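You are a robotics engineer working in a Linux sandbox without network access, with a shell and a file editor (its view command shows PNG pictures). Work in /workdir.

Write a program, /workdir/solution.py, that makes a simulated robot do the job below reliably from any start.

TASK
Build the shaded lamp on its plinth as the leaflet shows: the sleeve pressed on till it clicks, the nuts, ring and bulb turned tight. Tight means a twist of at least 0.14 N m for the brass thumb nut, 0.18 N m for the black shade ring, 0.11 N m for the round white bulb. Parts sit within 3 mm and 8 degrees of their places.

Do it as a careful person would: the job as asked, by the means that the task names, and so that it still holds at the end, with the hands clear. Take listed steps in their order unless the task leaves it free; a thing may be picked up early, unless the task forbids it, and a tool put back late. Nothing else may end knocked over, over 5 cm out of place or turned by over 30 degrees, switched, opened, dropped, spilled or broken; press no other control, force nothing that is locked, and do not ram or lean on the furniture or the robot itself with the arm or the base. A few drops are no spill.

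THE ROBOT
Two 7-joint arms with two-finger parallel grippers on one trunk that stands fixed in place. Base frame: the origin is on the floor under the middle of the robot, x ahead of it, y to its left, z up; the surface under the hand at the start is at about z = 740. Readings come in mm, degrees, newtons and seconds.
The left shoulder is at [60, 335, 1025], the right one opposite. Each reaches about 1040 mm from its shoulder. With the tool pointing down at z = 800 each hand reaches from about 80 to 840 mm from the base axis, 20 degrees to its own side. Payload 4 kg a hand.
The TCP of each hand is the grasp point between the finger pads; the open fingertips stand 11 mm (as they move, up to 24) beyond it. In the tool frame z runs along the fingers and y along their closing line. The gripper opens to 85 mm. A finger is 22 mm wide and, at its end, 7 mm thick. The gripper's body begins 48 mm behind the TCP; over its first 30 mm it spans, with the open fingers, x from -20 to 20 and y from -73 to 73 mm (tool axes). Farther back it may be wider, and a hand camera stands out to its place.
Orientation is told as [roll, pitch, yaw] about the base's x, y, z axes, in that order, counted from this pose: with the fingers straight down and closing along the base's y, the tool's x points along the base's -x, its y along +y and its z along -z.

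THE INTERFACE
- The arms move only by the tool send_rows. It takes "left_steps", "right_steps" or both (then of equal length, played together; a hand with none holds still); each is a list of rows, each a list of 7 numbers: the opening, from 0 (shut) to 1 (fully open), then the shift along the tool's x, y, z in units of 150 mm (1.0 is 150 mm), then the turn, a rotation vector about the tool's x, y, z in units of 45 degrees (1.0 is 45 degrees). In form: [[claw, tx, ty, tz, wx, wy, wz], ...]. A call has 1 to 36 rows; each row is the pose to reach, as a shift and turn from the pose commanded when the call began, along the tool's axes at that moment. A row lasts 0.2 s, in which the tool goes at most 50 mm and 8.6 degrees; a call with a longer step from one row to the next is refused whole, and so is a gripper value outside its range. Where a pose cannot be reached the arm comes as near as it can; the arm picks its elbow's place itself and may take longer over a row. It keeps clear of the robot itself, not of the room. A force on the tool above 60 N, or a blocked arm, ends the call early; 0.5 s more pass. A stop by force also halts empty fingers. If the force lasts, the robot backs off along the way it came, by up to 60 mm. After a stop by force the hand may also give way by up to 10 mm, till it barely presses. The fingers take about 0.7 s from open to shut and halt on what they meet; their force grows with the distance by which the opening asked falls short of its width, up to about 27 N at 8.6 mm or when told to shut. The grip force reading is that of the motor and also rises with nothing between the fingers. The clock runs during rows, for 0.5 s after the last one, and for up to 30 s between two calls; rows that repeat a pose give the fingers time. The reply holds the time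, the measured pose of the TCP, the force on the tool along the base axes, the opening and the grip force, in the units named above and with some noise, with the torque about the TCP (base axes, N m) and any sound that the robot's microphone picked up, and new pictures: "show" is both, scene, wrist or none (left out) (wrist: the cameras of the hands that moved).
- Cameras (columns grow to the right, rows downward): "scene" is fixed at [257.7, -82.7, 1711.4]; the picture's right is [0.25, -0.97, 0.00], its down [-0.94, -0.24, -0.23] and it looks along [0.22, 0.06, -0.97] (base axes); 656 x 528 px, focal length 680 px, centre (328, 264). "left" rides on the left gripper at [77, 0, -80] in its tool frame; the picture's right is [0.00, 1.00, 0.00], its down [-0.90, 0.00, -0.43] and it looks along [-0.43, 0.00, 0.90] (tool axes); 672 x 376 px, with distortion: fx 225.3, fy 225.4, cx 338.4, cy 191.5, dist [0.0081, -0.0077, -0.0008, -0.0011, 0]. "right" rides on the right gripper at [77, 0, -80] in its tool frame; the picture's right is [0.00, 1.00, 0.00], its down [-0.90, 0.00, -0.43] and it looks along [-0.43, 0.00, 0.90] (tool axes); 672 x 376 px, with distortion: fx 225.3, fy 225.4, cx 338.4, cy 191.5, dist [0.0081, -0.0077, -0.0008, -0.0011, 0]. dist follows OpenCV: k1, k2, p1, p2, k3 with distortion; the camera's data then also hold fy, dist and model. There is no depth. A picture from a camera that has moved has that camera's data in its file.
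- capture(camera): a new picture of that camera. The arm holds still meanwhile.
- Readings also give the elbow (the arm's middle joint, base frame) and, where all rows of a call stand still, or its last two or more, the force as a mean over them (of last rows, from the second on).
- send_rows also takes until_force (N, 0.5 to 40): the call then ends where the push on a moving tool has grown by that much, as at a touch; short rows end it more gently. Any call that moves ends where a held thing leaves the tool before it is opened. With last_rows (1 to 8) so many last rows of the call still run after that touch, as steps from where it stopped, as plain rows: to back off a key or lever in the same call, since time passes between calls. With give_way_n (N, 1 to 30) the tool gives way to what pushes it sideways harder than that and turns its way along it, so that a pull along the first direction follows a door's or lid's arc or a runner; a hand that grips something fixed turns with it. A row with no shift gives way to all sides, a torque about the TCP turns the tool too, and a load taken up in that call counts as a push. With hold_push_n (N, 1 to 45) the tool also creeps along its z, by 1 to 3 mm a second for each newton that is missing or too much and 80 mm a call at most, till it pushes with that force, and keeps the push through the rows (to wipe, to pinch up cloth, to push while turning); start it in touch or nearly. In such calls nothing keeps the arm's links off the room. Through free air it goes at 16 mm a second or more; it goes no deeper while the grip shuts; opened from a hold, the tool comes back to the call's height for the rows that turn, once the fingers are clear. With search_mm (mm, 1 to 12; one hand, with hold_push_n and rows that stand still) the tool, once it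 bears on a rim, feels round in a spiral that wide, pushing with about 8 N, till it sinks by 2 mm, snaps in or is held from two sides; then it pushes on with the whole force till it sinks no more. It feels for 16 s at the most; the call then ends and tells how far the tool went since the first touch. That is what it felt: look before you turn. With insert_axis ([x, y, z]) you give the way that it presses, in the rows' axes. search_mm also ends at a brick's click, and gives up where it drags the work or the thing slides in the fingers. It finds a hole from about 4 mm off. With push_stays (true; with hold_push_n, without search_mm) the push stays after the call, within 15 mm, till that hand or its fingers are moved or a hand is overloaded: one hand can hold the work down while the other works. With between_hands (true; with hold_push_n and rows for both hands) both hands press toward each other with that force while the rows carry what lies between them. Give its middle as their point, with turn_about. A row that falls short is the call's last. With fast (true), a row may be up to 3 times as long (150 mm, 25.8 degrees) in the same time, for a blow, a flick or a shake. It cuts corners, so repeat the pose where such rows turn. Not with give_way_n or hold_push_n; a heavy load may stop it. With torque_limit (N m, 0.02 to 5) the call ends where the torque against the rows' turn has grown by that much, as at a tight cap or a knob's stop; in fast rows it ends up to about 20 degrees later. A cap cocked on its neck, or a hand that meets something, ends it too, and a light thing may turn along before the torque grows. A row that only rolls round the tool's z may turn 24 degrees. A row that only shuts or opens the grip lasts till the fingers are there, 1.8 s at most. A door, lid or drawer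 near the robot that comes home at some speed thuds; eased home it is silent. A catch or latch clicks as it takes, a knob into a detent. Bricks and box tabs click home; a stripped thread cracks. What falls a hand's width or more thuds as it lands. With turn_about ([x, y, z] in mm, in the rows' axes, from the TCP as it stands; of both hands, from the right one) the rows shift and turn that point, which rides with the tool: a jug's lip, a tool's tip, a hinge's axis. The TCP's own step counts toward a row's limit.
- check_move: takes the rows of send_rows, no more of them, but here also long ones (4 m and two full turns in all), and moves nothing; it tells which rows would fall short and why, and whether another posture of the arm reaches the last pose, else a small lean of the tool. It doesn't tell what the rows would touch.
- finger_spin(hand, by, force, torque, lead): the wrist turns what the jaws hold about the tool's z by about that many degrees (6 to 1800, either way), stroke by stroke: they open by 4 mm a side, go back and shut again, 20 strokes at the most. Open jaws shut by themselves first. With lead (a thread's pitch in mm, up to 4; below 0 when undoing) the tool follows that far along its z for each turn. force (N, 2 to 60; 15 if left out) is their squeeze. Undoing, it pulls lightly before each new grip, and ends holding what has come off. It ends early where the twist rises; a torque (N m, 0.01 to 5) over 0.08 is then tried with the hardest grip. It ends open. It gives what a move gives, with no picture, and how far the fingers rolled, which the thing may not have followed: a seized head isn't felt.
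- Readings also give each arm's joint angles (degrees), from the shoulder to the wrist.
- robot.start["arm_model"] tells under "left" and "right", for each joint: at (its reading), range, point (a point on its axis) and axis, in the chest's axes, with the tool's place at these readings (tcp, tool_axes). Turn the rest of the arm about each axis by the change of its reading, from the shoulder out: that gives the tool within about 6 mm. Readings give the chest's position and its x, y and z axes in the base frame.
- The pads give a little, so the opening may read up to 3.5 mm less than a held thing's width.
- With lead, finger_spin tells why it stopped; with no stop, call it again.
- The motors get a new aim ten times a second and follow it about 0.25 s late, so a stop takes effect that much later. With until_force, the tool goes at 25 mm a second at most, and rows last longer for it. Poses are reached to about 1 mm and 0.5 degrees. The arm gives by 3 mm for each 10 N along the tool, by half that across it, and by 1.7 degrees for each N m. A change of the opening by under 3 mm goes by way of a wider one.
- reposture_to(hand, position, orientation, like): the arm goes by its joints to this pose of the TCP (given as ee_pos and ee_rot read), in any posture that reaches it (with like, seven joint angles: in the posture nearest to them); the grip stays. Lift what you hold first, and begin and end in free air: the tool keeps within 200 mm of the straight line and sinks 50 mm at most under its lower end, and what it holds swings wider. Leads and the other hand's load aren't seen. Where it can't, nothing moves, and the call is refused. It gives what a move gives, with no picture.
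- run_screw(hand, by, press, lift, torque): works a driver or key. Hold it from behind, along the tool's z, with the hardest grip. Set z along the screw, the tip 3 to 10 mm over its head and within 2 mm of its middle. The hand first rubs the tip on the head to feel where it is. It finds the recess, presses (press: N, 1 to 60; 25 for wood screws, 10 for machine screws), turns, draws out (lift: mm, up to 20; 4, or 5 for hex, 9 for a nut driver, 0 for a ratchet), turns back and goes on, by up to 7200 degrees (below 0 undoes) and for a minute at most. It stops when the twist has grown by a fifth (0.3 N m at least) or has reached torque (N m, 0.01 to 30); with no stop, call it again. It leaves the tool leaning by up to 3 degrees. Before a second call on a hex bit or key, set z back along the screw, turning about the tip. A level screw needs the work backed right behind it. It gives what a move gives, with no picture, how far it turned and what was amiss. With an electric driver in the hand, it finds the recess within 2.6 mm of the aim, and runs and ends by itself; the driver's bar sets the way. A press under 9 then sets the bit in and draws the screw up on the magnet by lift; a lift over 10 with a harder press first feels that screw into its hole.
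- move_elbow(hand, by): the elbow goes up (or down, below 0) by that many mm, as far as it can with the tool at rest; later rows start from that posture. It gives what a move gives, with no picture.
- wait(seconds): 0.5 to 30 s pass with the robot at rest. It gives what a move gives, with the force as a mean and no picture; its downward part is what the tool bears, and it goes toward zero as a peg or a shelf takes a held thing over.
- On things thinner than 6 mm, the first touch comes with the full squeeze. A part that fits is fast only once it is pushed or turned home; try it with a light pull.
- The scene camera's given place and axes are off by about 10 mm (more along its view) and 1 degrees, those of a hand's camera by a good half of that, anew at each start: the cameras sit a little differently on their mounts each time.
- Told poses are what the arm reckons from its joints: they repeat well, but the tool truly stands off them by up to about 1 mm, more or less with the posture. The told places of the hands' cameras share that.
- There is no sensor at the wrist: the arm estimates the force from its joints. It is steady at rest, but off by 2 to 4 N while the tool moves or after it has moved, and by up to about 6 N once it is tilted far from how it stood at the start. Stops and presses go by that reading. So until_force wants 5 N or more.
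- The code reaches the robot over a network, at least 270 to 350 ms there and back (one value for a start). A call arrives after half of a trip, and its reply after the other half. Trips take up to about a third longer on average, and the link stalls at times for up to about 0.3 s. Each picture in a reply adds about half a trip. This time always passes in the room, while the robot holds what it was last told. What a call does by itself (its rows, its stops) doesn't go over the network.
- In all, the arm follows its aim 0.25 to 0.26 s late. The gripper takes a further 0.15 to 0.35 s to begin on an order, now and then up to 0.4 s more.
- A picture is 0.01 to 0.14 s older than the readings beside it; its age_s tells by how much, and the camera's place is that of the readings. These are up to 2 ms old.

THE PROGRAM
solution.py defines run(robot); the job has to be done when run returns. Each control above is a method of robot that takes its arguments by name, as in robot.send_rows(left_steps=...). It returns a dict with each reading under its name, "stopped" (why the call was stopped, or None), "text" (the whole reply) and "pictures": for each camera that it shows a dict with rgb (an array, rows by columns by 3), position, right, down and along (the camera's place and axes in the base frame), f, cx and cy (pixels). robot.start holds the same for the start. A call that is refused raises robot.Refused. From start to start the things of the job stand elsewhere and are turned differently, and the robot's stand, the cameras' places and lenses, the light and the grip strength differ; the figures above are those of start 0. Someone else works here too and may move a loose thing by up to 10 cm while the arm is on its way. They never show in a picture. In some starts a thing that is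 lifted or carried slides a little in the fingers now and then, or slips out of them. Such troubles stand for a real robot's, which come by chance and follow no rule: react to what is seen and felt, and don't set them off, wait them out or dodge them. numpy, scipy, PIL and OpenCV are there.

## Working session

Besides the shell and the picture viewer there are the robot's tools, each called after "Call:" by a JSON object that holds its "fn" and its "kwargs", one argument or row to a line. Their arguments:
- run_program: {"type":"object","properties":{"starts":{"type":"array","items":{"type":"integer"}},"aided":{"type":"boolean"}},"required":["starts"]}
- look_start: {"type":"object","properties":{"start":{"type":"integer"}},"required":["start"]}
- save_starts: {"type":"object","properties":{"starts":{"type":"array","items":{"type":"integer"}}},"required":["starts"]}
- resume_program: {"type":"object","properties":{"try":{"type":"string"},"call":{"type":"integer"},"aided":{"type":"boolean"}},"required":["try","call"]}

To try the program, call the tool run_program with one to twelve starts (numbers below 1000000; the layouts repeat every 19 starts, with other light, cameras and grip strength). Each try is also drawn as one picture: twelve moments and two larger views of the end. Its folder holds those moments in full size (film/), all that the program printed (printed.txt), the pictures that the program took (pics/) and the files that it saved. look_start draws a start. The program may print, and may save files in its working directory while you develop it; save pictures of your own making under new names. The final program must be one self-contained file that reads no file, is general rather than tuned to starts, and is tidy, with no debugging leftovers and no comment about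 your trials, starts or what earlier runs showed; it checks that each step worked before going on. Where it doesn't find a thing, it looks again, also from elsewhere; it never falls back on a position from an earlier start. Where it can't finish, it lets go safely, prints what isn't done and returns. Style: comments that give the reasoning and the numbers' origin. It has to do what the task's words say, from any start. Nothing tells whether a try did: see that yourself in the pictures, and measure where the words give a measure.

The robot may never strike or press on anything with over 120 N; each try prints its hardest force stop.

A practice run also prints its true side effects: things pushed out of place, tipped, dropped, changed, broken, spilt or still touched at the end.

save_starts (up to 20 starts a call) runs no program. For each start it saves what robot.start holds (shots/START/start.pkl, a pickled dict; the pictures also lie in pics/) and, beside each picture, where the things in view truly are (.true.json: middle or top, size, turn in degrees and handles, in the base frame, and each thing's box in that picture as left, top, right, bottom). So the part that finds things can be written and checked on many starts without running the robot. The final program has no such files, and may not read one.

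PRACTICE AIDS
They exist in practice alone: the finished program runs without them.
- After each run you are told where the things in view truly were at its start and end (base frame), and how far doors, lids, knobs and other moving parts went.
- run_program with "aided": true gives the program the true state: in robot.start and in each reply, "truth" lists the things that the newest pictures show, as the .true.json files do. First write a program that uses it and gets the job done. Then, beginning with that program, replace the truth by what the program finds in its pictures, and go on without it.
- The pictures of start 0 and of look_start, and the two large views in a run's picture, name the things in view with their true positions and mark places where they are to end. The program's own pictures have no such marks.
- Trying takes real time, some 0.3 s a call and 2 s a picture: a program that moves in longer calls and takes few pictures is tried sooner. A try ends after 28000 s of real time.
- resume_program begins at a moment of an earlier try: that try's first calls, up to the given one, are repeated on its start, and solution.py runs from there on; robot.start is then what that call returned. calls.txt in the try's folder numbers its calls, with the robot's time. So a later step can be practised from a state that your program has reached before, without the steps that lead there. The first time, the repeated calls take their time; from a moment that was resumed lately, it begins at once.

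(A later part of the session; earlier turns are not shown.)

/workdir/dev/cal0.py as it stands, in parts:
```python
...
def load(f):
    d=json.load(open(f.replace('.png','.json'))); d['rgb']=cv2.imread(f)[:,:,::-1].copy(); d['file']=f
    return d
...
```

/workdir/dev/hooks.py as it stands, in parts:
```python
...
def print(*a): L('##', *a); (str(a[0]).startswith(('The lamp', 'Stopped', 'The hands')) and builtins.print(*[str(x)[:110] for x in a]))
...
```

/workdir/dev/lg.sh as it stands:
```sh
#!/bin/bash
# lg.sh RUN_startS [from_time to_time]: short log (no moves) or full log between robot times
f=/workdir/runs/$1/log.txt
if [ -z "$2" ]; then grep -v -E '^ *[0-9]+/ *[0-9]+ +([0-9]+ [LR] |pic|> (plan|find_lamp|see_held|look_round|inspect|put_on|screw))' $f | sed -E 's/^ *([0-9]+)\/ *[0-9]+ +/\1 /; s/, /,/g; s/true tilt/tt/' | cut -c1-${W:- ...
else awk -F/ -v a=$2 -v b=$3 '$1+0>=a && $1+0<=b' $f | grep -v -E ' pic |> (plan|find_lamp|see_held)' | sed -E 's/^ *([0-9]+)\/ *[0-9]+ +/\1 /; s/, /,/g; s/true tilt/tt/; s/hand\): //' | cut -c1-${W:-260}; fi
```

```bash
cd /workdir; cat runs/045_start178/printed.txt | head -30; python - <<'E'
import pickle,glob
for f in sorted(glob.glob('runs/045_start178/find_*.pkl'),key=lambda f:int(f.split('_')[-1][:-4])):
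    d=pickle.load(open(f,'rb'))
    print(f[-12:],[(t['centre'],t['tilt']) for t in d['truth'] if 'white bulb' in t['name']])
E
W=200 dev/lg.sh 045_start178 | sed -n 1,110p | cut -c1-170
```

```text
Stopped: 4 tries at the bulb failed. Not done: bulb
/find_71.pkl [([394.0, 136.0, 771.0], 79)]
find_172.pkl [([382.0, 133.0, 771.0], 79)]
find_203.pkl [([382.0, 133.0, 771.0], 79)]
find_212.pkl [([382.0, 133.0, 771.0], 79)]
find_230.pkl [([382.0, 133.0, 771.0], 79)]
find_247.pkl [([382.0, 133.0, 771.0], 79)]
find_353.pkl [([382.0, 133.0, 771.0], 79)]
find_368.pkl [([382.0, 133.0, 771.0], 79)]
find_386.pkl [([382.0, 133.0, 771.0], 79)]
find_393.pkl [([382.0, 133.0, 771.0], 79)]
find_584.pkl [([382.0, 133.0, 771.0], 79)]
find_593.pkl [([382.0, 133.0, 771.0], 79)]
find_602.pkl [([382.0, 133.0, 771.0], 79)]
find_628.pkl [([382.0, 135.0, 771.0], 79)]
find_637.pkl [([382.0, 135.0, 771.0], 79)]
find_648.pkl [([382.0, 135.0, 771.0], 79)]
find_674.pkl [([380.0, 137.0, 771.0], 79)]
find_683.pkl [([380.0, 137.0, 771.0], 79)]
find_692.pkl [([380.0, 137.0, 771.0], 79)]
find_718.pkl [([380.0, 138.0, 771.0], 79)]
find_727.pkl [([380.0, 138.0, 771.0], 79)]
find_736.pkl [([380.0, 138.0, 771.0], 79)]
0 > survey
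11 off [-0.6,-0.6,-1.3]
33 off [-0.0,0.2,-1.5]
54 locate shade (120,192) [546.5,-156.3,761.8] tilt 0 | err [0.5,-0.3,-1.2] tt 0 7.3s
54 locate holder (120,192) [512.7,171.2,759.0] tilt 0 | err [-0.3,0.2,0.0] tt 0 18.3s
54 locate bulb (120,192) [403.1,29.9,791.3] tilt 0 | err [0.1,-0.1,0.3] tt 0 12.1s
54 locate shade ring (120,192) [361.4,-119.7,759.0] tilt 0 | err [0.4,0.3,1.0] tt 0 11.6s
54 locate sleeve (120,192) [385.8,211.4,772.8] tilt 0 | err [-0.2,0.4,0.8] tt 0 18.7s
54 locate insert (120,192) [333.4,148.4,749.8] tilt 0 | err [-0.6,0.4,0.8] tt 0 19.8s
54 locate thumb nut (120,192) [365.7,279.8,758.0] tilt 0 | err [-0.3,0.8,0.0] tt 0 16.5s
54 locate thumb nut (120,192) [607.5,116.3,749.9] tilt 62 | err [0.5,-0.7,-0.1] tt 68 13.0s
54 < survey board [474.9,60.3,740.0] foot [1.5693e+02 7.0000e-02] mounts [[2.0,3.8,4.0,-0.5,0.5,0.2],[1.9,-5.6,-13.5,0.1,0.0,0.2]] plinth [525.1,60.0,751.7]
54 === mount holder at call 34
54 > pick_up holder
54 < plan right final True lean 0 grasp [30.0,0.0,23.8] open 52 picktilt 0 posture [-63.0,68.0,662.2] -> [525.1,59.9,773.7] tilt 0 posture [32.8,59.7,596.7]
94 off [0.2,-0.5,-1.5]
94 locate holder (87,87) [512.7,170.6,757.9] tilt 0 | err [-0.3,-0.4,-1.1] tt 0 9.4s
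94 < plan right final True lean 0 grasp [30.0,0.0,25.8] open 52 picktilt 0 posture [-63.0,68.0,661.8] -> [525.1,59.9,773.7] tilt 0 posture [32.9,59.9,596.9]
112 < see_held moved [0.1,0.6,4.0] 6.3deg shares [0.58,0.52,0.51,0.38] [525.4,59.7,808.0] tilt 6 | err [0.4,-0.3,-1.0] tt 6
112 < find_lamp plinth moved [0.4,-0.1,0.0] 0.13deg share 0.43 n 748 [525.6,59.8,769.2] tilt 0 | err [0.6,-0.2,0.2] tt 0
117 off [0.3,0.3,2.6]
119 off [0.3,0.3,2.5]
128 < find_lamp plinth moved [0.1,0.1,-0.0] 0.06deg share 0.51 n 942 [525.7,59.9,769.2] tilt 0 | err [0.7,-0.1,0.2] tt 0
128 < inspect left -0.6 shares [0.58,0.58,0.58] [525.7,59.9,780.0] tilt 0 | err [0.7,-0.1,-1.0] tt 0
128 ## The holder is on.
128 === mount thumb nut at call 63
128 > pick_up thumb nut
128 < plan right final True lean 0 grasp [0.0,0.0,29.0] open 40 picktilt 0 posture [16.5,73.9,689.3] -> [525.6,14.9,779.6] tilt 0 posture [18.7,59.8,589.7]
140 locate thumb nut (87,87) [367.1,278.1,756.5] tilt 0 | err [1.1,-0.9,-1.5] tt 0 1.2s
140 < plan right final True lean 0 grasp [0.0,0.0,29.0] open 40 picktilt 0 posture [16.5,73.6,688.3] -> [525.6,14.9,779.6] tilt 0 posture [18.7,59.8,589.7]
160 < see_held moved [-0.0,0.9,0.0] 0.0deg shares [0.73,0.12,0.19,0.72] [525.8,14.2,811.4] tilt 0 | err [0.8,-0.8,-0.6] tt 1
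160 < find_lamp plinth moved [-0.1,-0.3,0.0] 0.07deg share 0.47 n 1000 [525.6,59.6,769.2] tilt 0 | err [0.6,-0.4,0.2] tt 0
163 off [-0.4,-0.6,2.0]
166 off [-0.4,-0.5,3.5]
169 off [-0.4,-0.5,2.5]
177 < find_lamp plinth moved [-0.1,0.5,0.0] 0.61deg share 0.49 n 1050 [525.5,60.1,769.2] tilt 0 | err [0.5,-0.9,0.2] tt 0
177 < inspect left 3.9 shares [0.29,0.66,0.67] [525.1,15.0,789.5] tilt 0 | err [1.1,0.0,-1.5] tt 0
183 > find_axis thumb nut
197 < find_axis [524.14  14.26] was [525.1,15.1,783.5] z 785.0 share 0.43 [524.1,14.3,791.0] tilt 0 | err [0.1,-0.7,-0.0] tt 0
344 < screw tight True left -0.3
351 < find_lamp plinth moved [-0.9,-0.6,0.0] 0.69deg share 0.57 n 950 [524.6,59.4,769.2] tilt 0 | err [-0.4,-0.6,0.2] tt 0
351 < inspect left -0.4 shares [0.65,0.65,0.17] [523.7,14.4,785.2] tilt 0 | err [-0.3,0.4,-0.8] tt 0
351 ## The thumb nut is on.
351 === mount thumb nut at call 163
351 > pick_up thumb nut
359 < plan left final False lean 60 grasp [-15.9,0.0,26.4] open 40 picktilt 13 posture [-129.6,74.9,644.9] -> [420.7,96.5,753.6] tilt 15 posture [50.2,49.1,481.5]
370 locate thumb nut (87,87) [606.4,116.9,749.6] tilt 68 | err [-0.6,-0.1,-0.4] tt 67 0.8s
370 check ['left hand would fall short: row 28,29,30,31,32,33,34,35 (row 28: joint 7 at its end (1 is at the shoulder); short by 1.0 mm and 82.0 degrees; another posture 
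370 check ['left hand would fall short: row 28,29,30,31 (row 28: joint 6,7 at its end (1 is at the shoulder); short by 1.0 mm and 89.0 degrees; another posture of the arm
370 check ['left hand would fall short: row 28,29,30,31,32,33,34,35 (row 28: joint 7 at its end (1 is at the shoulder); short by 1.0 mm and 82.0 degrees; another posture 
370 check ['left hand would fall short: row 28,29,30,31 (row 28: joint 6,7 at its end (1 is at the shoulder); short by 1.0 mm and 89.0 degrees; another posture of the arm
370 check ['left hand would fall short: row 28,29,30,31,32,33,34,35 (row 28: joint 7 at its end (1 is at the shoulder); short by 1.0 mm and 82.0 degrees; another posture 
370 check ['left hand would fall short: row 28,29,30,31,32,33,34,35 (row 28: joint 7 at its end (1 is at the shoulder); short by 1.0 mm and 82.0 degrees; another posture 
370 check ['left hand would fall short: row 28,29,30,31 (row 28: joint 6,7 at its end (1 is at the shoulder); short by 1.0 mm and 89.0 degrees; another posture of the arm
370 check ['left hand would fall short: row 28,29,30,31 (row 28: joint 6,7 at its end (1 is at the shoulder); short by 1.0 mm and 89.0 degrees; another posture of the arm
370 check ['left hand would fall short: row 28,29,30,31,32,33,34,35 (row 28: joint 7 at its end (1 is at the shoulder); short by 1.0 mm and 81.0 degrees; another posture 
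370 check ['left hand would fall short: row 28,29,30,31 (row 28: joint 7 at its end (1 is at the shoulder); short by 2.0 mm and 89.0 degrees; another posture of the arm r
370 check ['left hand would fall short: row 28,29,30,31,32,33,34,35 (row 28: joint 7 at its end (1 is at the shoulder); short by 1.0 mm and 81.0 degrees; another posture 
370 check ['left hand would fall short: row 28,29,30,31 (row 28: joint 7 at its end (1 is at the shoulder); short by 2.0 mm and 89.0 degrees; another posture of the arm r
370 check ['left hand would fall short: row 28,29,30,31,32,33,34,35 (row 28: joint 7 at its end (1 is at the shoulder); short by 1.0 mm and 82.0 degrees; another posture 
370 check ['left hand would fall short: row 28,29,30,31 (row 28: joint 6,7 at its end (1 is at the shoulder); short by 1.0 mm and 89.0 degrees; another posture of the arm
370 check ['left hand would fall short: row 28,29,30,31,32,33,34,35 (row 28: joint 7 at its end (1 is at the shoulder); short by 1.0 mm and 82.0 degrees; another posture 
370 check ['left hand would fall short: row 28,29,30,31,32,33,34,35 (row 28: joint 7 at its end (1 is at the shoulder); short by 1.0 mm and 82.0 degrees; another posture 
370 check ['left hand would fall short: row 28,29,30,31 (row 28: joint 6,7 at its end (1 is at the shoulder); short by 1.0 mm and 89.0 degrees; another posture of the arm
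370 check ['left hand would fall short: row 28,29,30,31,32,33,34,35 (row 28: joint 7 at its end (1 is at the shoulder); short by 1.0 mm and 82.0 degrees; another posture 
370 check ['left hand would fall short: row 28,29,30,31 (row 28: joint 6,7 at its end (1 is at the shoulder); short by 1.0 mm and 89.0 degrees; another posture of the arm
370 check ['left hand would fall short: row 28,29,30,31 (row 28: joint 6,7 at its end (1 is at the shoulder); short by 1.0 mm and 89.0 degrees; another posture of the arm
370 check ['left hand would fall short: row 28,29,30,31,32,33,34,35 (row 28: joint 7 at its end (1 is at the shoulder); short by 1.0 mm and 82.0 degrees; another posture 
370 check ['left hand would fall short: row 28,29,30,31 (row 28: joint 7 at its end (1 is at the shoulder); short by 2.0 mm and 89.0 degrees; another posture of the arm r
370 check ['left hand would fall short: row 28,29,30,31,32,33,34,35 (row 28: joint 7 at its end (1 is at the shoulder); short by 1.0 mm and 82.0 degrees; another posture 
370 check ['left hand would fall short: row 28,29,30,31 (row 28: joint 7 at its end (1 is at the shoulder); short by 2.0 mm and 89.0 degrees; another posture of the arm r
370 < plan None
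394 locate thumb nut (87,87) [607.1,116.9,750.2] tilt 68 | err [0.1,-0.1,0.2] tt 67 1.2s
394 check ['left hand would fall short: row 17,18,19 (row 17: joint 7 at its end (1 is at the shoulder); short by 2.0 mm and 66.0 degrees; another posture of the arm reac
394 < plan left final False lean 60 grasp [-17.9,0.0,23.0] open 40 picktilt 16 posture [-135.1,83.0,669.9] -> [436.1,146.0,753.7] tilt 15 posture [41.2,78.3,584.2]
407 locate thumb nut (87,87) [605.6,116.9,750.5] tilt 76 | err [-1.4,-0.1,0.5] tt 67 1.6s
407 < plan left final False lean 90 grasp [-21.0,0.0,16.0] open 40 picktilt 14 posture [-113.0,40.7,524.6] -> [414.6,92.3,762.6] tilt 90 posture [-83.7,41.7,442.9]
419 > set_down
423 < see_held moved [0.0,-0.2,-0.4] 0.0deg shares [0.35,0.17,0.11,0.31] [420.5,94.6,783.6] tilt 90 | err [-1.5,-0.4,0.6] tt 80
429 > pick_up thumb nut
429 < plan left final False lean 50 grasp [16.1,0.0,21.5] open 40 picktilt 40 posture [46.3,70.4,565.6] -> [420.7,96.5,754.5] tilt 15 posture [-118.4,41.9,464.9]
449 locate thumb nut (87,87) [423.4,97.3,763.6] tilt 96 | err [1.4,1.3,1.6] tt 90 1.2s
449 locate insert (87,87) NONE 0.6s
449 < plan left final False lean 60 grasp [17.9,0.0,23.0] open 40 picktilt 36 posture [47.8,67.9,559.9] -> [475.9,-53.4,753.3] tilt 15 posture [-117.6,52.7,569.4]
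466 > set_down
471 < see_held moved [-0.0,-0.3,-0.2] 0.0deg shares [0.68,0.58,0.44,0.68] [476.2,-54.5,779.3] tilt 15 | err [1.2,1.5,1.3] tt 9
478 > pick_up thumb nut
478 < plan left final False lean 0 grasp [0.0,0.0,29.0] open 40 picktilt 15 posture [-44.9,67.6,596.8] -> [419.9,95.2,752.1] tilt 0 posture [-51.8,40.9,437.8]
488 locate thumb nut (87,87) [474.7,-55.4,758.7] tilt 0 | err [-0.3,0.6,0.7] tt 0 1.2s
488 < plan left final True lean 0 grasp [0.0,0.0,29.0] open 40 picktilt 0 posture [-55.1,55.5,573.9] -> [525.6,104.4,779.7] tilt 0 posture [-55.0,52.8,528.3]
504 < see_held moved [-0.0,-0.4,-0.5] 0.0deg shares [0.66,0.23,0.27,0.55] [526.6,104.2,811.1] tilt 0 | err [0.6,0.2,1.1] tt 0
504 < find_lamp plinth moved [0.0,0.8,-0.0] 0.02deg share 0.33 n 798 [524.7,60.2,769.2] tilt 0 | err [-0.3,0.2,0.2] tt 0
511 off [0.2,-0.2,1.5]
521 < find_lamp plinth moved [0.7,-0.2,0.0] 0.31deg share 0.49 n 844 [525.4,60.1,769.2] tilt 0 | err [0.4,0.1,0.2] tt 0
521 < inspect left 5.8 shares [0.28,0.28,0.66] [526.1,105.0,791.5] tilt 0 | err [0.1,-1.0,0.5] tt 0
527 > find_axis thumb nut
542 < find_axis [525.6  106.28] was [526.1,105.1,785.5] z 785.7 share 0.62 [525.6,106.3,791.7] tilt 0 | err [-0.4,0.3,0.7] tt 0
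697 < screw tight True left -0.3
704 < find_lamp plinth moved [-0.4,0.5,0.0] 0.44deg share 0.54 n 898 [525.0,60.6,769.2] tilt 0 | err [-0.0,0.6,0.2] tt 0
704 < inspect left 1.3 shares [0.68,0.68,0.68] [526.1,105.5,787.1] tilt 0 | err [0.1,-0.5,1.1] tt 0
704 ## The thumb nut is on.
704 === mount insert at call 345
704 > pick_up insert
704 < plan left final True lean 0 grasp [4.0,0.0,34.1] open 46 picktilt 0 posture [87.6,31.4,333.6] -> [525.0,60.6,779.0] tilt 0 posture [112.5,55.5,549.1]
713 locate insert (87,87) [333.3,148.6,750.1] tilt 0 | err [-0.7,0.6,1.1] tt 0 1.1s
713 locate bulb (87,87) [380.8,132.7,771.8] tilt 81 | err [-1.2,-0.3,0.8] tt 79 1.4s
713 < plan left final True lean 0 grasp [0.0,0.0,36.1] open 46 picktilt 0 posture [71.1,31.9,337.0] -> [525.0,60.6,779.0] tilt 0 posture [67.0,55.8,549.5]
724 off [0.6,-1.4,3.9]
726 off [0.6,-1.3,4.1]
727 ! pick_up the fingers closed to 0.0 mm on the insert
```

View /workdir/runs/045_start178/film.png

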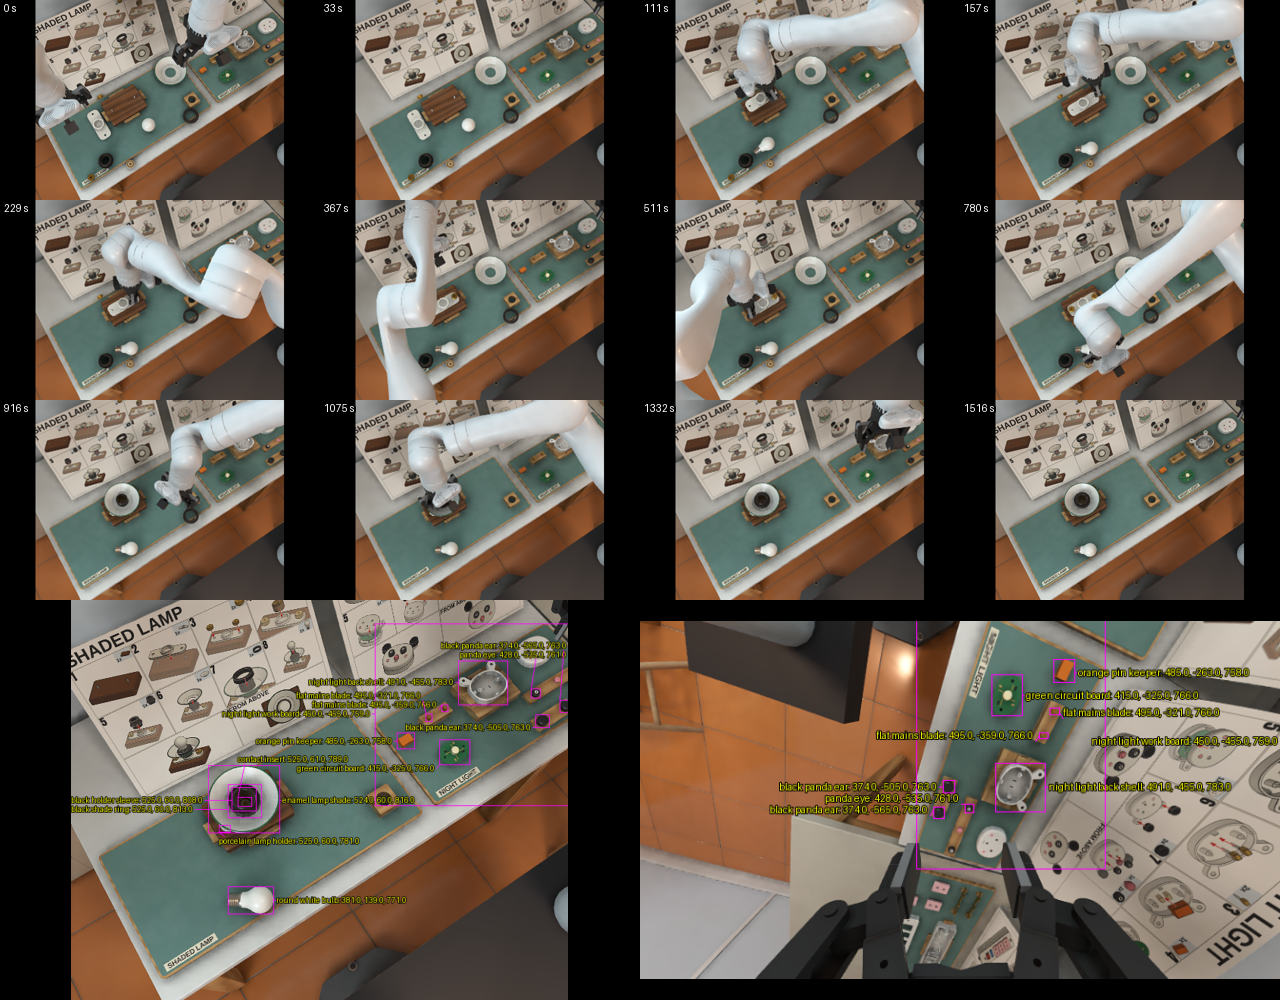

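```bash
cd /workdir; W=230 dev/lg.sh 045_start178 30 113; sed -n 28,50p runs/045_start178/calls.txt | cut -c1-160
```

```text
33 20 L 16  [380.0,440.2,1058.5] [-0.1,0.1,69.9] F [0.7,0.3,-1.0] Tz -0.03 w 85.2 0.1 j [76,129]  
33 off [-0.0,0.2,-1.5]
37 21 R 13  [480.8,-10.0,988.4] [-0.1,5.1,-20.2] F [0.0,-0.1,-0.6] Tz 0.08 w 85.2 0.0 j [81,109]  
39 23 R 5  [500.4,98.1,893.4] [-18.1,-12.0,5.1] F [0.3,-1.5,0.7] Tz 0.08 w 85.2 0.1 j [86,113]  
43 25 R 7  [530.2,-121.0,911.3] [0.1,-8.3,-20.0] F [0.2,0.0,-1.0] Tz 0.2 w 85.2 0.2 j [58,109]  
45 27 R 4  [408.6,-157.0,890.1] [0.1,7.7,-40.0] F [0.3,0.7,0.3] Tz 0.04 w 85.2 0.0 j [53,102]  
48 29 R 7  [471.8,-174.6,912.0] [-0.3,0.1,-95.0] F [0.0,1.1,0.7] Tz 0.11 w 85.2 0.1 j [56,54]  
51 31 R 9  [389.1,-112.5,921.2] [0.1,-5.0,-160.2] F [1.1,-1.3,-0.9] Tz -0.05 w 85.2 0.0 j [60,-15]  
54 33 R 5  [394.9,4.6,918.9] [-10.0,-5.1,170.1] F [1.2,1.1,0.1] Tz 0.23 w 85.2 0.1 j [52,-43]  
54 locate shade (120,192) [546.5,-156.3,761.8] tilt 0 | err [0.5,-0.3,-1.2] tt 0 7.3s
54 locate holder (120,192) [512.7,171.2,759.0] tilt 0 | err [-0.3,0.2,0.0] tt 0 18.3s
54 locate bulb (120,192) [403.1,29.9,791.3] tilt 0 | err [0.1,-0.1,0.3] tt 0 12.1s
54 locate shade ring (120,192) [361.4,-119.7,759.0] tilt 0 | err [0.4,0.3,1.0] tt 0 11.6s
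54 locate sleeve (120,192) [385.8,211.4,772.8] tilt 0 | err [-0.2,0.4,0.8] tt 0 18.7s
54 locate insert (120,192) [333.4,148.4,749.8] tilt 0 | err [-0.6,0.4,0.8] tt 0 19.8s
54 locate thumb nut (120,192) [365.7,279.8,758.0] tilt 0 | err [-0.3,0.8,0.0] tt 0 16.5s
54 locate thumb nut (120,192) [607.5,116.3,749.9] tilt 62 | err [0.5,-0.7,-0.1] tt 68 13.0s
54 < survey board [474.9,60.3,740.0] foot [1.5693e+02 7.0000e-02] mounts [[2.0,3.8,4.0,-0.5,0.5,0.2],[1.9,-5.6,-13.5,0.1,0.0,0.2]] plinth [525.1,60.0,751.7]
54 === mount holder at call 34
54 > pick_up holder
54 < plan right final True lean 0 grasp [30.0,0.0,23.8] open 52 picktilt 0 posture [-63.0,68.0,662.2] -> [525.1,59.9,773.7] tilt 0 posture [32.8,59.7,596.7]
86 36 R 1  [394.7,3.8,918.6] [-10.0,-5.1,170.1] F [0.9,1.7,-0.5] Tz 0.13 w 51.9 0.2 j [52,-43]  
89 37 R 5  [483.5,105.5,831.9] [0.1,0.0,-179.8] F [1.0,0.8,-0.8] Tz 0.01 w 52.5 0.0 j [62,-45]  
91 39 R 4  [482.2,235.3,830.1] [0.3,0.0,-179.9] F [1.1,0.3,-0.2] Tz 0.2 w 52.5 0.0 j [84,-53]  
94 41 R 2  [482.9,170.5,829.3] [0.1,0.0,-179.8] F [1.0,0.8,0.4] Tz 0.13 w 52.5 0.1 j [71,-49]  
94 off [0.2,-0.5,-1.5]
94 locate holder (87,87) [512.7,170.6,757.9] tilt 0 | err [-0.3,-0.4,-1.1] tt 0 9.4s
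94 < plan right final True lean 0 grasp [30.0,0.0,25.8] open 52 picktilt 0 posture [-63.0,68.0,661.8] -> [525.1,59.9,773.7] tilt 0 posture [32.9,59.9,596.9]
98 44 R 1  [483.0,170.7,831.0] [0.0,0.0,-179.8] F [1.1,-0.3,0.6] Tz 0.11 w 52.5 0.0 j [71,-49]  
102 45 R 14 f9 [482.9,170.9,776.1] [0.1,0.0,-179.8] F [1.9,1.0,0.8] Tz 0.16 w 51.9 0.1 j [64,-49]  
104 46 R 1  [482.8,171.0,776.1] [0.0,0.0,-179.7] F [0.4,0.8,-0.1] Tz 0.12 w 44.1 40.4 j [64,-49]  
104 > put_on holder
108 47 R 15  [460.1,30.3,857.3] [-0.2,0.1,-89.9] F [0.2,0.4,-0.5] Tz -0.15 w 44.1 40.9 j [58,34]  
111 49 R 5  [535.2,29.8,829.8] [0.1,0.4,-90.0] F [-0.5,0.0,-1.6] Tz 0.15 w 44.1 40.2 j [62,41]  
112 51 R 1  [524.7,29.7,830.1] [0.1,0.4,-90.0] F [1.3,-0.6,-1.6] Tz 0.21 w 44.1 40.2 j [60,40]  
112 < see_held moved [0.1,0.6,4.0] 6.3deg shares [0.58,0.52,0.51,0.38] [525.4,59.7,808.0] tilt 6 | err [0.4,-0.3,-1.0] tt 6
112 < find_lamp plinth moved [0.4,-0.1,0.0] 0.13deg share 0.43 n 748 [525.6,59.8,769.2] tilt 0 | err [0.6,-0.2,0.2] tt 0
28 45.5 s capture
29 48.0 s send_rows
30 48.3 s capture
31 51.2 s send_rows
32 51.6 s capture
33 53.7 s send_rows
34 54.1 s capture
35 84.5 s check_move
36 86.2 s send_rows
37 88.8 s send_rows
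38 89.2 s capture
39 91.0 s send_rows
40 91.4 s capture
41 93.7 s send_rows
42 94.0 s capture
43 96.8 s check_move
44 97.8 s send_rows
45 101.6 s send_rows
46 103.7 s send_rows
47 107.6 s send_rows
48 107.9 s capture
49 110.7 s send_rows
50 111.1 s capture
```

```bash
cd /workdir; W=250 dev/lg.sh 045_start178 1097 1200
```

```text
1097 575 R 2  [526.2,61.1,874.6] [0.0,0.0,-15.0] F [0.0,-0.5,-0.3] Tz 0.07 w 63.3 0.1 j [75,104]  
1097 < find_lamp sleeve moved [-1.2,0.3,0.0] 0.00deg share 0.45 n 421 [524.5,61.4,807.3] tilt 0 | err [-0.5,1.4,-0.7] tt 0
1097 < inspect left -1.0 shares [0.49,0.49,0.34] [524.5,61.4,811.4] tilt 0 | err [-0.5,1.4,-1.6] tt 0
1097 ## The shade ring is on.
1097 === mount bulb at call 576
1097 > pick_up bulb
1097 < plan right final True lean 30 grasp [5.1,0.0,64.9] open 62 picktilt 51 posture [31.4,54.3,308.5] -> [524.4,61.4,798.0] tilt 0 posture [79.6,47.0,568.3]
1102 578 R 1  [526.1,61.4,874.2] [0.0,0.0,-15.0] F [1.0,-0.5,-0.3] Tz 0.0 w 63.3 0.0 j [75,104]  
1106 579 R 14  [404.6,42.0,816.5] [-0.4,-50.6,60.8] F [1.1,0.6,-2.3] Tz 0.24 w 63.3 0.0 j [-61,163]  
1108 581 R 4  [290.6,106.3,815.9] [-0.4,-50.5,60.7] F [0.6,1.8,-0.9] Tz 0.03 w 63.3 0.0 j [-59,160]  
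1110 583 R 2  [347.5,74.3,815.7] [-0.3,-50.5,60.8] F [0.7,2.0,-2.4] Tz 0.2 w 63.3 0.0 j [-62,161]  
1110 locate bulb (87,87) [381.3,134.6,771.3] tilt 78 | err [-0.7,1.6,0.3] tt 79 1.2s
1110 > straighten
1117 585 R 8  [347.8,74.0,1000.3] [-0.4,-50.5,60.8] F [1.7,1.3,-2.4] Tz 0.41 w 63.3 0.2 j [-16,140]  
1123 586 R reposture_to  [400.4,-260.0,1059.8] [-0.2,8.1,-25.2] F [1.2,-0.4,-1.0] Tz -0.07 w 63.3 0.0 j [84,139]  
1123 < plan right final True lean 30 grasp [5.1,0.0,64.9] open 62 picktilt 48 posture [32.8,50.1,316.5] -> [524.4,61.4,798.0] tilt 0 posture [79.6,47.0,568.3]
1127 588 R 13  [403.6,46.2,819.0] [-0.2,-48.6,59.9] F [1.6,0.6,-0.8] Tz 0.15 w 63.3 0.1 j [-49,175]  
1129 590 R 4  [291.5,111.7,818.7] [-0.3,-48.6,59.8] F [2.9,1.9,-3.3] Tz 0.32 w 63.3 0.0 j [-52,159]  
1131 592 R 2  [348.1,78.2,817.8] [-0.2,-48.6,59.8] F [1.2,1.2,-1.0] Tz 0.28 w 63.3 0.0 j [-56,159]  
1131 locate bulb (87,87) [380.6,133.4,771.7] tilt 80 | err [-1.4,0.4,0.7] tt 79 1.2s
1131 > straighten
1137 594 R 8  [347.2,78.6,1000.9] [-0.3,-48.6,59.8] F [2.7,2.2,-2.3] Tz 0.19 w 63.3 0.0 j [-11,134]  
1143 595 R reposture_to  [400.0,-259.7,1060.3] [0.2,7.9,-24.9] F [2.0,-0.2,0.2] Tz -0.08 w 63.3 0.0 j [83,140]  
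1143 < plan right final True lean 30 grasp [5.1,0.0,64.9] open 62 picktilt 50 posture [32.2,51.7,312.2] -> [524.4,61.4,798.0] tilt 0 posture [79.6,47.0,568.3]
1147 597 R 13  [404.4,43.3,816.0] [-0.1,-49.4,61.1] F [1.9,2.1,-2.4] Tz 0.25 w 63.3 0.1 j [-52,175]  
1149 599 R 4  [291.7,106.1,816.9] [-0.3,-49.4,61.1] F [2.0,2.1,-2.1] Tz 0.4 w 63.3 0.0 j [-56,159]  
1151 601 R 2  [347.9,74.8,816.5] [-0.2,-49.5,61.1] F [2.2,1.6,-1.2] Tz 0.22 w 63.3 0.0 j [-60,160]  
1151 locate bulb (87,87) [381.0,133.3,771.9] tilt 80 | err [-1.0,0.3,0.9] tt 79 1.1s
1151 > straighten
1157 603 R 8  [348.8,75.2,999.9] [-0.3,-49.4,61.1] F [1.1,0.8,-2.4] Tz 0.13 w 63.3 0.0 j [-15,134]  
1163 604 R reposture_to  [399.4,-260.5,1060.4] [0.0,7.8,-25.0] F [0.7,-0.9,0.0] Tz -0.12 w 63.3 0.0 j [83,140]  
1163 < plan right final True lean 30 grasp [5.1,0.0,64.9] open 62 picktilt 50 posture [31.9,52.5,311.7] -> [524.4,61.4,798.0] tilt 0 posture [79.6,47.0,568.3]
1167 606 R 13  [347.4,76.8,817.8] [0.2,-49.5,59.7] F [1.3,2.2,-1.7] Tz 0.31 w 63.3 0.1 j [-54,175]  
1171 607 R 14 f9 [368.5,113.5,781.5] [0.1,-49.7,59.7] F [1.1,0.9,-2.2] Tz 0.2 w 63.3 0.0 j [-57,159]  
1173 608 R 1  [368.8,113.2,782.0] [0.1,-49.7,59.6] F [0.5,0.8,-2.2] Tz 0.14 w 44.7 39.3 j [-57,159]  
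1173 > put_on bulb
1177 609 R 24  [407.5,83.8,825.8] [-38.9,-6.7,155.5] F [1.8,0.6,-1.5] Tz 0.34 w 44.7 39.8 j [-118,176]  ['right hand out of reach,approached as far as the arm can: row 15 (row 15: joint 6,7 at its end (1 is at the shoulder); short by 2.0 mm and 3.0 d
1177 off [-31.7,25.5,-56.4]
1178 611 R 18  [408.4,85.0,826.3] [-38.9,-6.3,155.4] F [1.2,0.9,-3.0] Tz 0.23 w 44.7 39.5 j [-117,175]  ['right hand out of reach,approached as far as the arm can: row 1 (row 1: joint 6,7 at its end (1 is at the shoulder); short by 8.0 mm and 8.0 deg
1178 off [-127.3,12.9,-83.1]
1180 613 R 18  [409.1,85.5,825.9] [-38.8,-6.3,155.9] F [1.6,0.5,-2.5] Tz 0.33 w 44.7 39.4 j [-117,176]  ['right hand out of reach,approached as far as the arm can: row 1 (row 1: joint 6,7 at its end (1 is at the shoulder); short by 7.0 mm and 8.0 deg
1180 off [-116.6,29.3,-83.5]
1180 ! put_on the right arm fell short
1180 ## The bulb is not on yet: the right arm fell short.
1180 > recover
1180 > set_down
1184 614 R 14  [369.0,112.7,800.9] [-0.3,-49.6,59.9] F [2.0,0.4,-1.9] Tz 0.32 w 44.7 39.6 j [-83,105]  
1184 < see_held moved [-0.1,1.1,1.2] 0.0deg shares [0.6,0.22,0.09,0.6] [380.4,134.3,790.5] tilt 80 | err [-0.6,0.3,-0.5] tt 79
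1188 616 R 11 f7 [369.0,113.9,782.0] [-0.3,-49.7,60.0] F [2.3,2.1,-0.2] Tz 0.34 w 44.7 39.2 j [-83,106]  
1189 617 R 1  [368.7,113.0,781.2] [-0.3,-49.7,60.0] F [0.9,2.4,-2.7] Tz 0.08 w 52.5 0.0 j [-83,106]  
1190 618 R 3  [355.5,89.9,803.6] [-0.4,-49.7,60.0] F [1.9,1.0,-2.2] Tz 0.33 w 52.5 0.1 j [-87,108]  
1190 > straighten
1194 619 R 8  [355.2,90.5,1001.0] [-0.3,-49.8,59.9] F [1.6,0.9,-3.0] Tz 0.39 w 52.5 0.0 j [-18,124]  
1200 620 R reposture_to  [399.7,-260.1,1060.1] [0.1,7.8,-25.1] F [0.5,0.3,-0.7] Tz -0.08 w 52.5 0.0 j [83,140]  
1200 === mount bulb at call 620
1200 > pick_up bulb
1200 < plan right final True lean 30 grasp [5.1,0.0,64.9] open 62 picktilt 50 posture [31.9,52.8,312.6] -> [524.4,61.4,798.0] tilt 0 posture [79.6,47.0,568.3]
```

```bash
cd /workdir; ls runs/045_start178/pics | grep png | sed -n 14,30p | tr '\n' ' '; python - <<'E'
import cv2,glob,json,numpy as np
fs=sorted(glob.glob('/workdir/runs/045_start178/pics/*_right.png'))
ims=[]
for f in fs[7:15]:
    d=json.load(open(f.replace('.png','.json')))
    im=cv2.imread(f); cv2.putText(im,f[-13:-10]+str(np.round(d['position'])),(5,20),0,0.6,(0,255,255),2); ims.append(im)
cv2.imwrite('/workdir/w/a.png',np.vstack([np.hstack(ims[i:i+2]) for i in range(0,8,2)]))
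E
```

```text
031_right.png 033_right.png 036_right.png 038_right.png 041_right.png 043_right.png 048_right.png 051_right.png 053_right.png 061_right.png 064_right.png 066_right.png 075_right.png 077_right.png 079_right.png 084_right.png 087_right.png 
```

View /workdir/w/a.png

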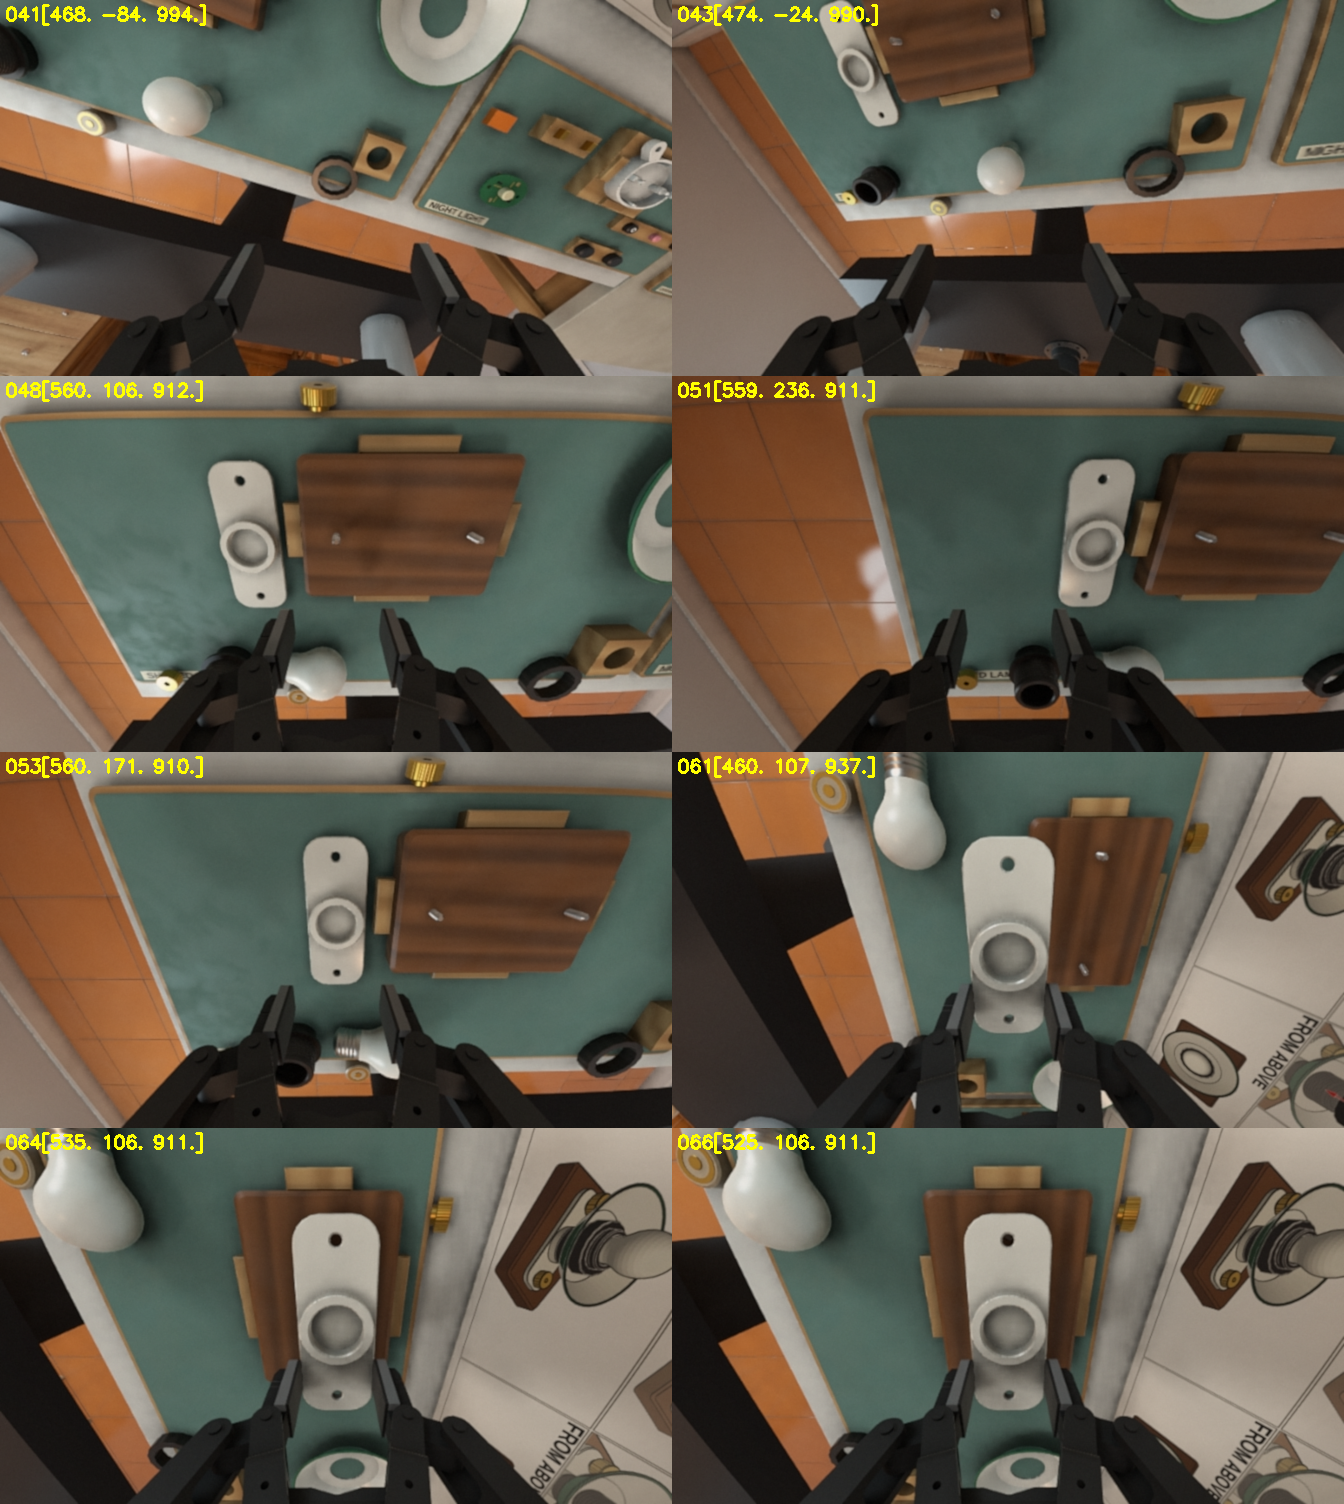

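```bash
cd /workdir; W=250 dev/lg.sh 045_start178 704 800 | cut -c1-230; grep -l "closed to" runs/04[0-9]*/log.txt | head; grep -h "closed to" runs/04[0-9]*/log.txt | grep '##' | cut -c1-120
```

```text
704 344 L 2  [525.7,105.1,846.5] [0.3,0.0,120.2] F [0.1,-1.4,0.1] Tz -0.1 w 60.9 0.1 j [52,34]  
704 < find_lamp plinth moved [-0.4,0.5,0.0] 0.44deg share 0.54 n 898 [525.0,60.6,769.2] tilt 0 | err [-0.0,0.6,0.2] tt 0
704 < inspect left 1.3 shares [0.68,0.68,0.68] [526.1,105.5,787.1] tilt 0 | err [0.1,-0.5,1.1] tt 0
704 ## The thumb nut is on.
704 === mount insert at call 345
704 > pick_up insert
704 < plan left final True lean 0 grasp [4.0,0.0,34.1] open 46 picktilt 0 posture [87.6,31.4,333.6] -> [525.0,60.6,779.0] tilt 0 posture [112.5,55.5,549.1]
707 347 L 1  [525.7,105.1,847.0] [0.0,0.1,120.2] F [0.8,-0.8,0.2] Tz -0.09 w 45.6 0.1 j [52,34]  
709 348 L 8  [329.0,84.3,829.8] [-0.1,-0.1,-179.7] F [0.8,-0.8,-0.1] Tz -0.11 w 45.6 0.1 j [35,-30]  
711 350 L 4  [329.2,213.1,829.9] [0.2,-0.2,-180.0] F [0.0,-1.4,-0.1] Tz -0.1 w 45.6 0.0 j [28,-10]  
713 352 L 2  [330.0,147.1,829.8] [-0.5,0.1,-180.0] F [0.5,0.3,0.6] Tz -0.12 w 45.6 0.0 j [31,-23]  
713 locate insert (87,87) [333.3,148.6,750.1] tilt 0 | err [-0.7,0.6,1.1] tt 0 1.1s
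713 locate bulb (87,87) [380.8,132.7,771.8] tilt 81 | err [-1.2,-0.3,0.8] tt 79 1.4s
713 < plan left final True lean 0 grasp [0.0,0.0,36.1] open 46 picktilt 0 posture [71.1,31.9,337.0] -> [525.0,60.6,779.0] tilt 0 posture [67.0,55.8,549.5]
718 355 L 2  [333.9,148.7,832.1] [0.1,-0.1,165.2] F [-1.0,-0.2,0.5] Tz 0.04 w 45.6 0.2 j [31,-10]  
722 356 L 14 f9 [333.0,148.9,776.9] [0.1,-0.1,165.3] F [1.2,-0.5,1.4] Tz -0.06 w 45.6 0.0 j [20,-7]  
724 357 L 1  [333.9,147.2,781.1] [0.2,0.1,165.3] F [-1.0,-1.9,8.9] Tz -0.18 w 0.0 31.3 j [21,-7]  
724 off [0.6,-1.4,3.9]
726 358 L 1  [333.9,147.3,781.3] [0.2,0.1,165.3] F [0.7,-1.4,-1.0] Tz -0.21 w 45.9 0.0 j [21,-7]  
726 off [0.6,-1.3,4.1]
727 359 L 3  [333.3,148.8,831.9] [-0.3,-0.1,165.3] F [1.4,1.0,0.0] Tz -0.07 w 45.9 0.2 j [31,-11]  
727 ! pick_up the fingers closed to 0.0 mm on the insert
727 ## The insert is not on yet: the fingers closed to 0.0 mm on the insert.
727 > recover
727 > straighten
729 360 L 7  [333.7,148.1,1000.4] [-0.3,0.0,165.2] F [0.5,0.7,-1.9] Tz -0.2 w 45.9 0.0 j [65,-17]  
738 361 L reposture_to  [400.2,260.0,1060.1] [0.2,8.0,25.1] F [-1.0,-1.2,-0.1] Tz -0.12 w 45.9 0.0 j [84,140]  
738 === mount insert at call 361
738 > pick_up insert
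738 < plan left final True lean 0 grasp [0.0,0.0,36.1] open 46 picktilt 0 posture [-108.9,31.9,337.0] -> [525.0,60.6,779.0] tilt 0 posture [-113.0,55.8,549.5]
741 363 L 7  [349.4,210.3,832.3] [0.1,0.0,-14.9] F [1.9,0.9,0.5] Tz -0.05 w 45.9 0.1 j [33,144]  
743 365 L 4  [315.9,85.0,832.6] [0.2,-0.1,-14.9] F [1.4,0.2,-0.7] Tz -0.18 w 45.9 0.1 j [37,123]  
745 367 L 2  [333.5,148.5,831.8] [-0.1,-0.1,-14.9] F [-1.3,-1.9,0.4] Tz -0.21 w 45.9 0.0 j [35,132]  
745 locate insert (87,87) [334.6,148.5,750.8] tilt 0 | err [-0.4,-0.5,1.8] tt 0 1.3s
745 < plan left final True lean 0 grasp [0.0,0.0,36.1] open 46 picktilt 0 posture [-109.4,32.1,338.3] -> [525.0,60.6,779.0] tilt 0 posture [-113.0,55.8,549.5]
749 370 L 1  [334.8,148.4,832.7] [0.1,-0.1,-14.8] F [0.3,0.1,0.0] Tz -0.24 w 45.9 0.0 j [35,132]  
752 371 L 14 f9 [334.5,148.4,777.6] [0.1,0.0,-14.9] F [0.1,-0.1,0.3] Tz 0.15 w 45.9 0.1 j [25,124]  
754 372 L 1  [335.2,148.2,781.5] [0.2,0.0,-14.9] F [-0.9,-0.2,0.4] Tz -0.12 w 0.0 32.5 j [26,125] row 1 (left the held thing left the tool; cmd is now the measured one 
756 373 L 1  [335.3,147.8,781.2] [0.1,0.0,-14.9] F [-0.2,-0.6,-0.2] Tz -0.08 w 46.5 0.1 j [26,125]  
757 374 L 3  [334.4,148.4,832.9] [0.1,-0.1,-14.9] F [1.4,-0.6,-1.0] Tz 0.0 w 46.5 0.0 j [35,132]  
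757 ! pick_up the fingers closed to 0.0 mm on the insert
757 ## The insert is not on yet: the fingers closed to 0.0 mm on the insert.
757 > recover
758 375 L 1  [334.4,148.3,832.4] [0.1,0.0,-14.9] F [1.2,0.6,0.3] Tz 0.0 w 46.5 0.1 j [35,132]  
758 > straighten
761 376 L 7  [333.9,148.5,1000.0] [0.1,-0.1,-14.9] F [0.1,-0.6,-0.9] Tz -0.02 w 46.5 0.0 j [65,152]  
763 377 L reposture_to  [400.1,260.3,1060.0] [-0.3,7.9,25.1] F [0.2,-0.9,-0.9] Tz -0.06 w 46.5 0.1 j [83,140]  
763 === mount insert at call 377
763 > pick_up insert
765 378 L 6  [380.3,440.5,1061.0] [0.3,0.0,69.9] F [0.5,-0.3,-0.7] Tz -0.24 w 46.5 0.0 j [77,127]  
765 < plan right final True lean 0 grasp [0.0,0.0,36.1] open 46 picktilt 0 posture [51.8,53.2,559.1] -> [525.0,60.6,779.0] tilt 0 posture [46.5,64.3,618.4]
767 380 R 1  [378.9,-439.4,1059.6] [0.0,0.2,-70.1] F [2.1,-1.5,0.5] Tz 0.02 w 46.5 0.1 j [78,114]  
772 381 R 17  [288.6,103.4,833.8] [0.2,0.1,-45.0] F [1.0,0.3,0.4] Tz 0.04 w 46.5 0.0 j [57,40]  
774 383 R 4  [380.5,195.2,833.5] [0.0,0.2,-45.0] F [1.0,0.1,-1.0] Tz 0.11 w 46.5 0.1 j [71,54]  
776 385 R 2  [334.6,148.2,833.8] [0.4,0.2,-45.0] F [2.0,-0.4,-0.8] Tz 0.0 w 46.5 0.1 j [63,46]  
776 locate insert (87,87) [336.9,155.4,748.6] tilt 0 | err [0.9,0.4,-0.4] tt 0 1.2s
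776 < plan right final True lean 0 grasp [-8.0,0.0,34.1] open 46 picktilt 0 posture [96.1,53.1,562.0] -> [525.0,60.6,779.0] tilt 0 posture [60.8,64.3,619.7]
780 388 R 6  [329.4,90.6,829.4] [0.4,0.0,0.2] F [1.8,0.6,-0.1] Tz -0.12 w 46.5 0.1 j [62,84]  
782 390 R 4  [329.1,220.3,828.8] [-0.1,0.3,0.0] F [1.6,0.4,0.0] Tz -0.02 w 46.5 0.0 j [75,89]  
784 392 R 2  [329.0,156.2,830.0] [0.4,0.1,0.1] F [1.5,-0.3,0.7] Tz 0.25 w 46.5 0.0 j [68,86]  
784 off [0.1,0.9,1.2]
784 locate insert (87,87) [336.7,155.8,749.3] tilt 0 | err [0.7,0.8,0.3] tt 0 1.3s
784 < plan right final True lean 0 grasp [-8.0,0.0,34.1] open 46 picktilt 0 posture [96.1,53.2,562.3] -> [525.0,60.6,779.0] tilt 0 posture [60.8,64.3,619.7]
788 395 R 1  [329.0,155.9,829.4] [0.1,0.2,0.1] F [1.6,1.5,-0.1] Tz 0.22 w 46.5 0.0 j [68,86]  
792 396 R 14 f9 [328.8,156.0,774.3] [0.1,0.2,0.1] F [2.3,-0.2,-1.1] Tz 0.07 w 46.5 0.1 j [63,83]  
794 397 R 1  [329.0,155.9,774.6] [0.1,0.2,0.1] F [1.6,-1.5,0.3] Tz 0.02 w 27.6 40.7 j [63,83]  
794 > put_on insert
798 398 R 15  [464.1,36.5,839.2] [-0.1,0.2,-61.5] F [1.2,-0.1,-0.2] Tz 0.18 w 27.6 41.1 j [63,49]  
800 400 R 5  [531.3,98.6,843.5] [0.1,-0.2,-61.4] F [2.1,-0.8,0.3] Tz 0.1 w 27.6 41.0 j [75,57]  
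runs/045_start178/log.txt
 727/1350 ## The insert is not on yet: the fingers closed to 0.0 mm on the insert.
 757/1381 ## The insert is not on yet: the fingers closed to 0.0 mm on the insert.
```

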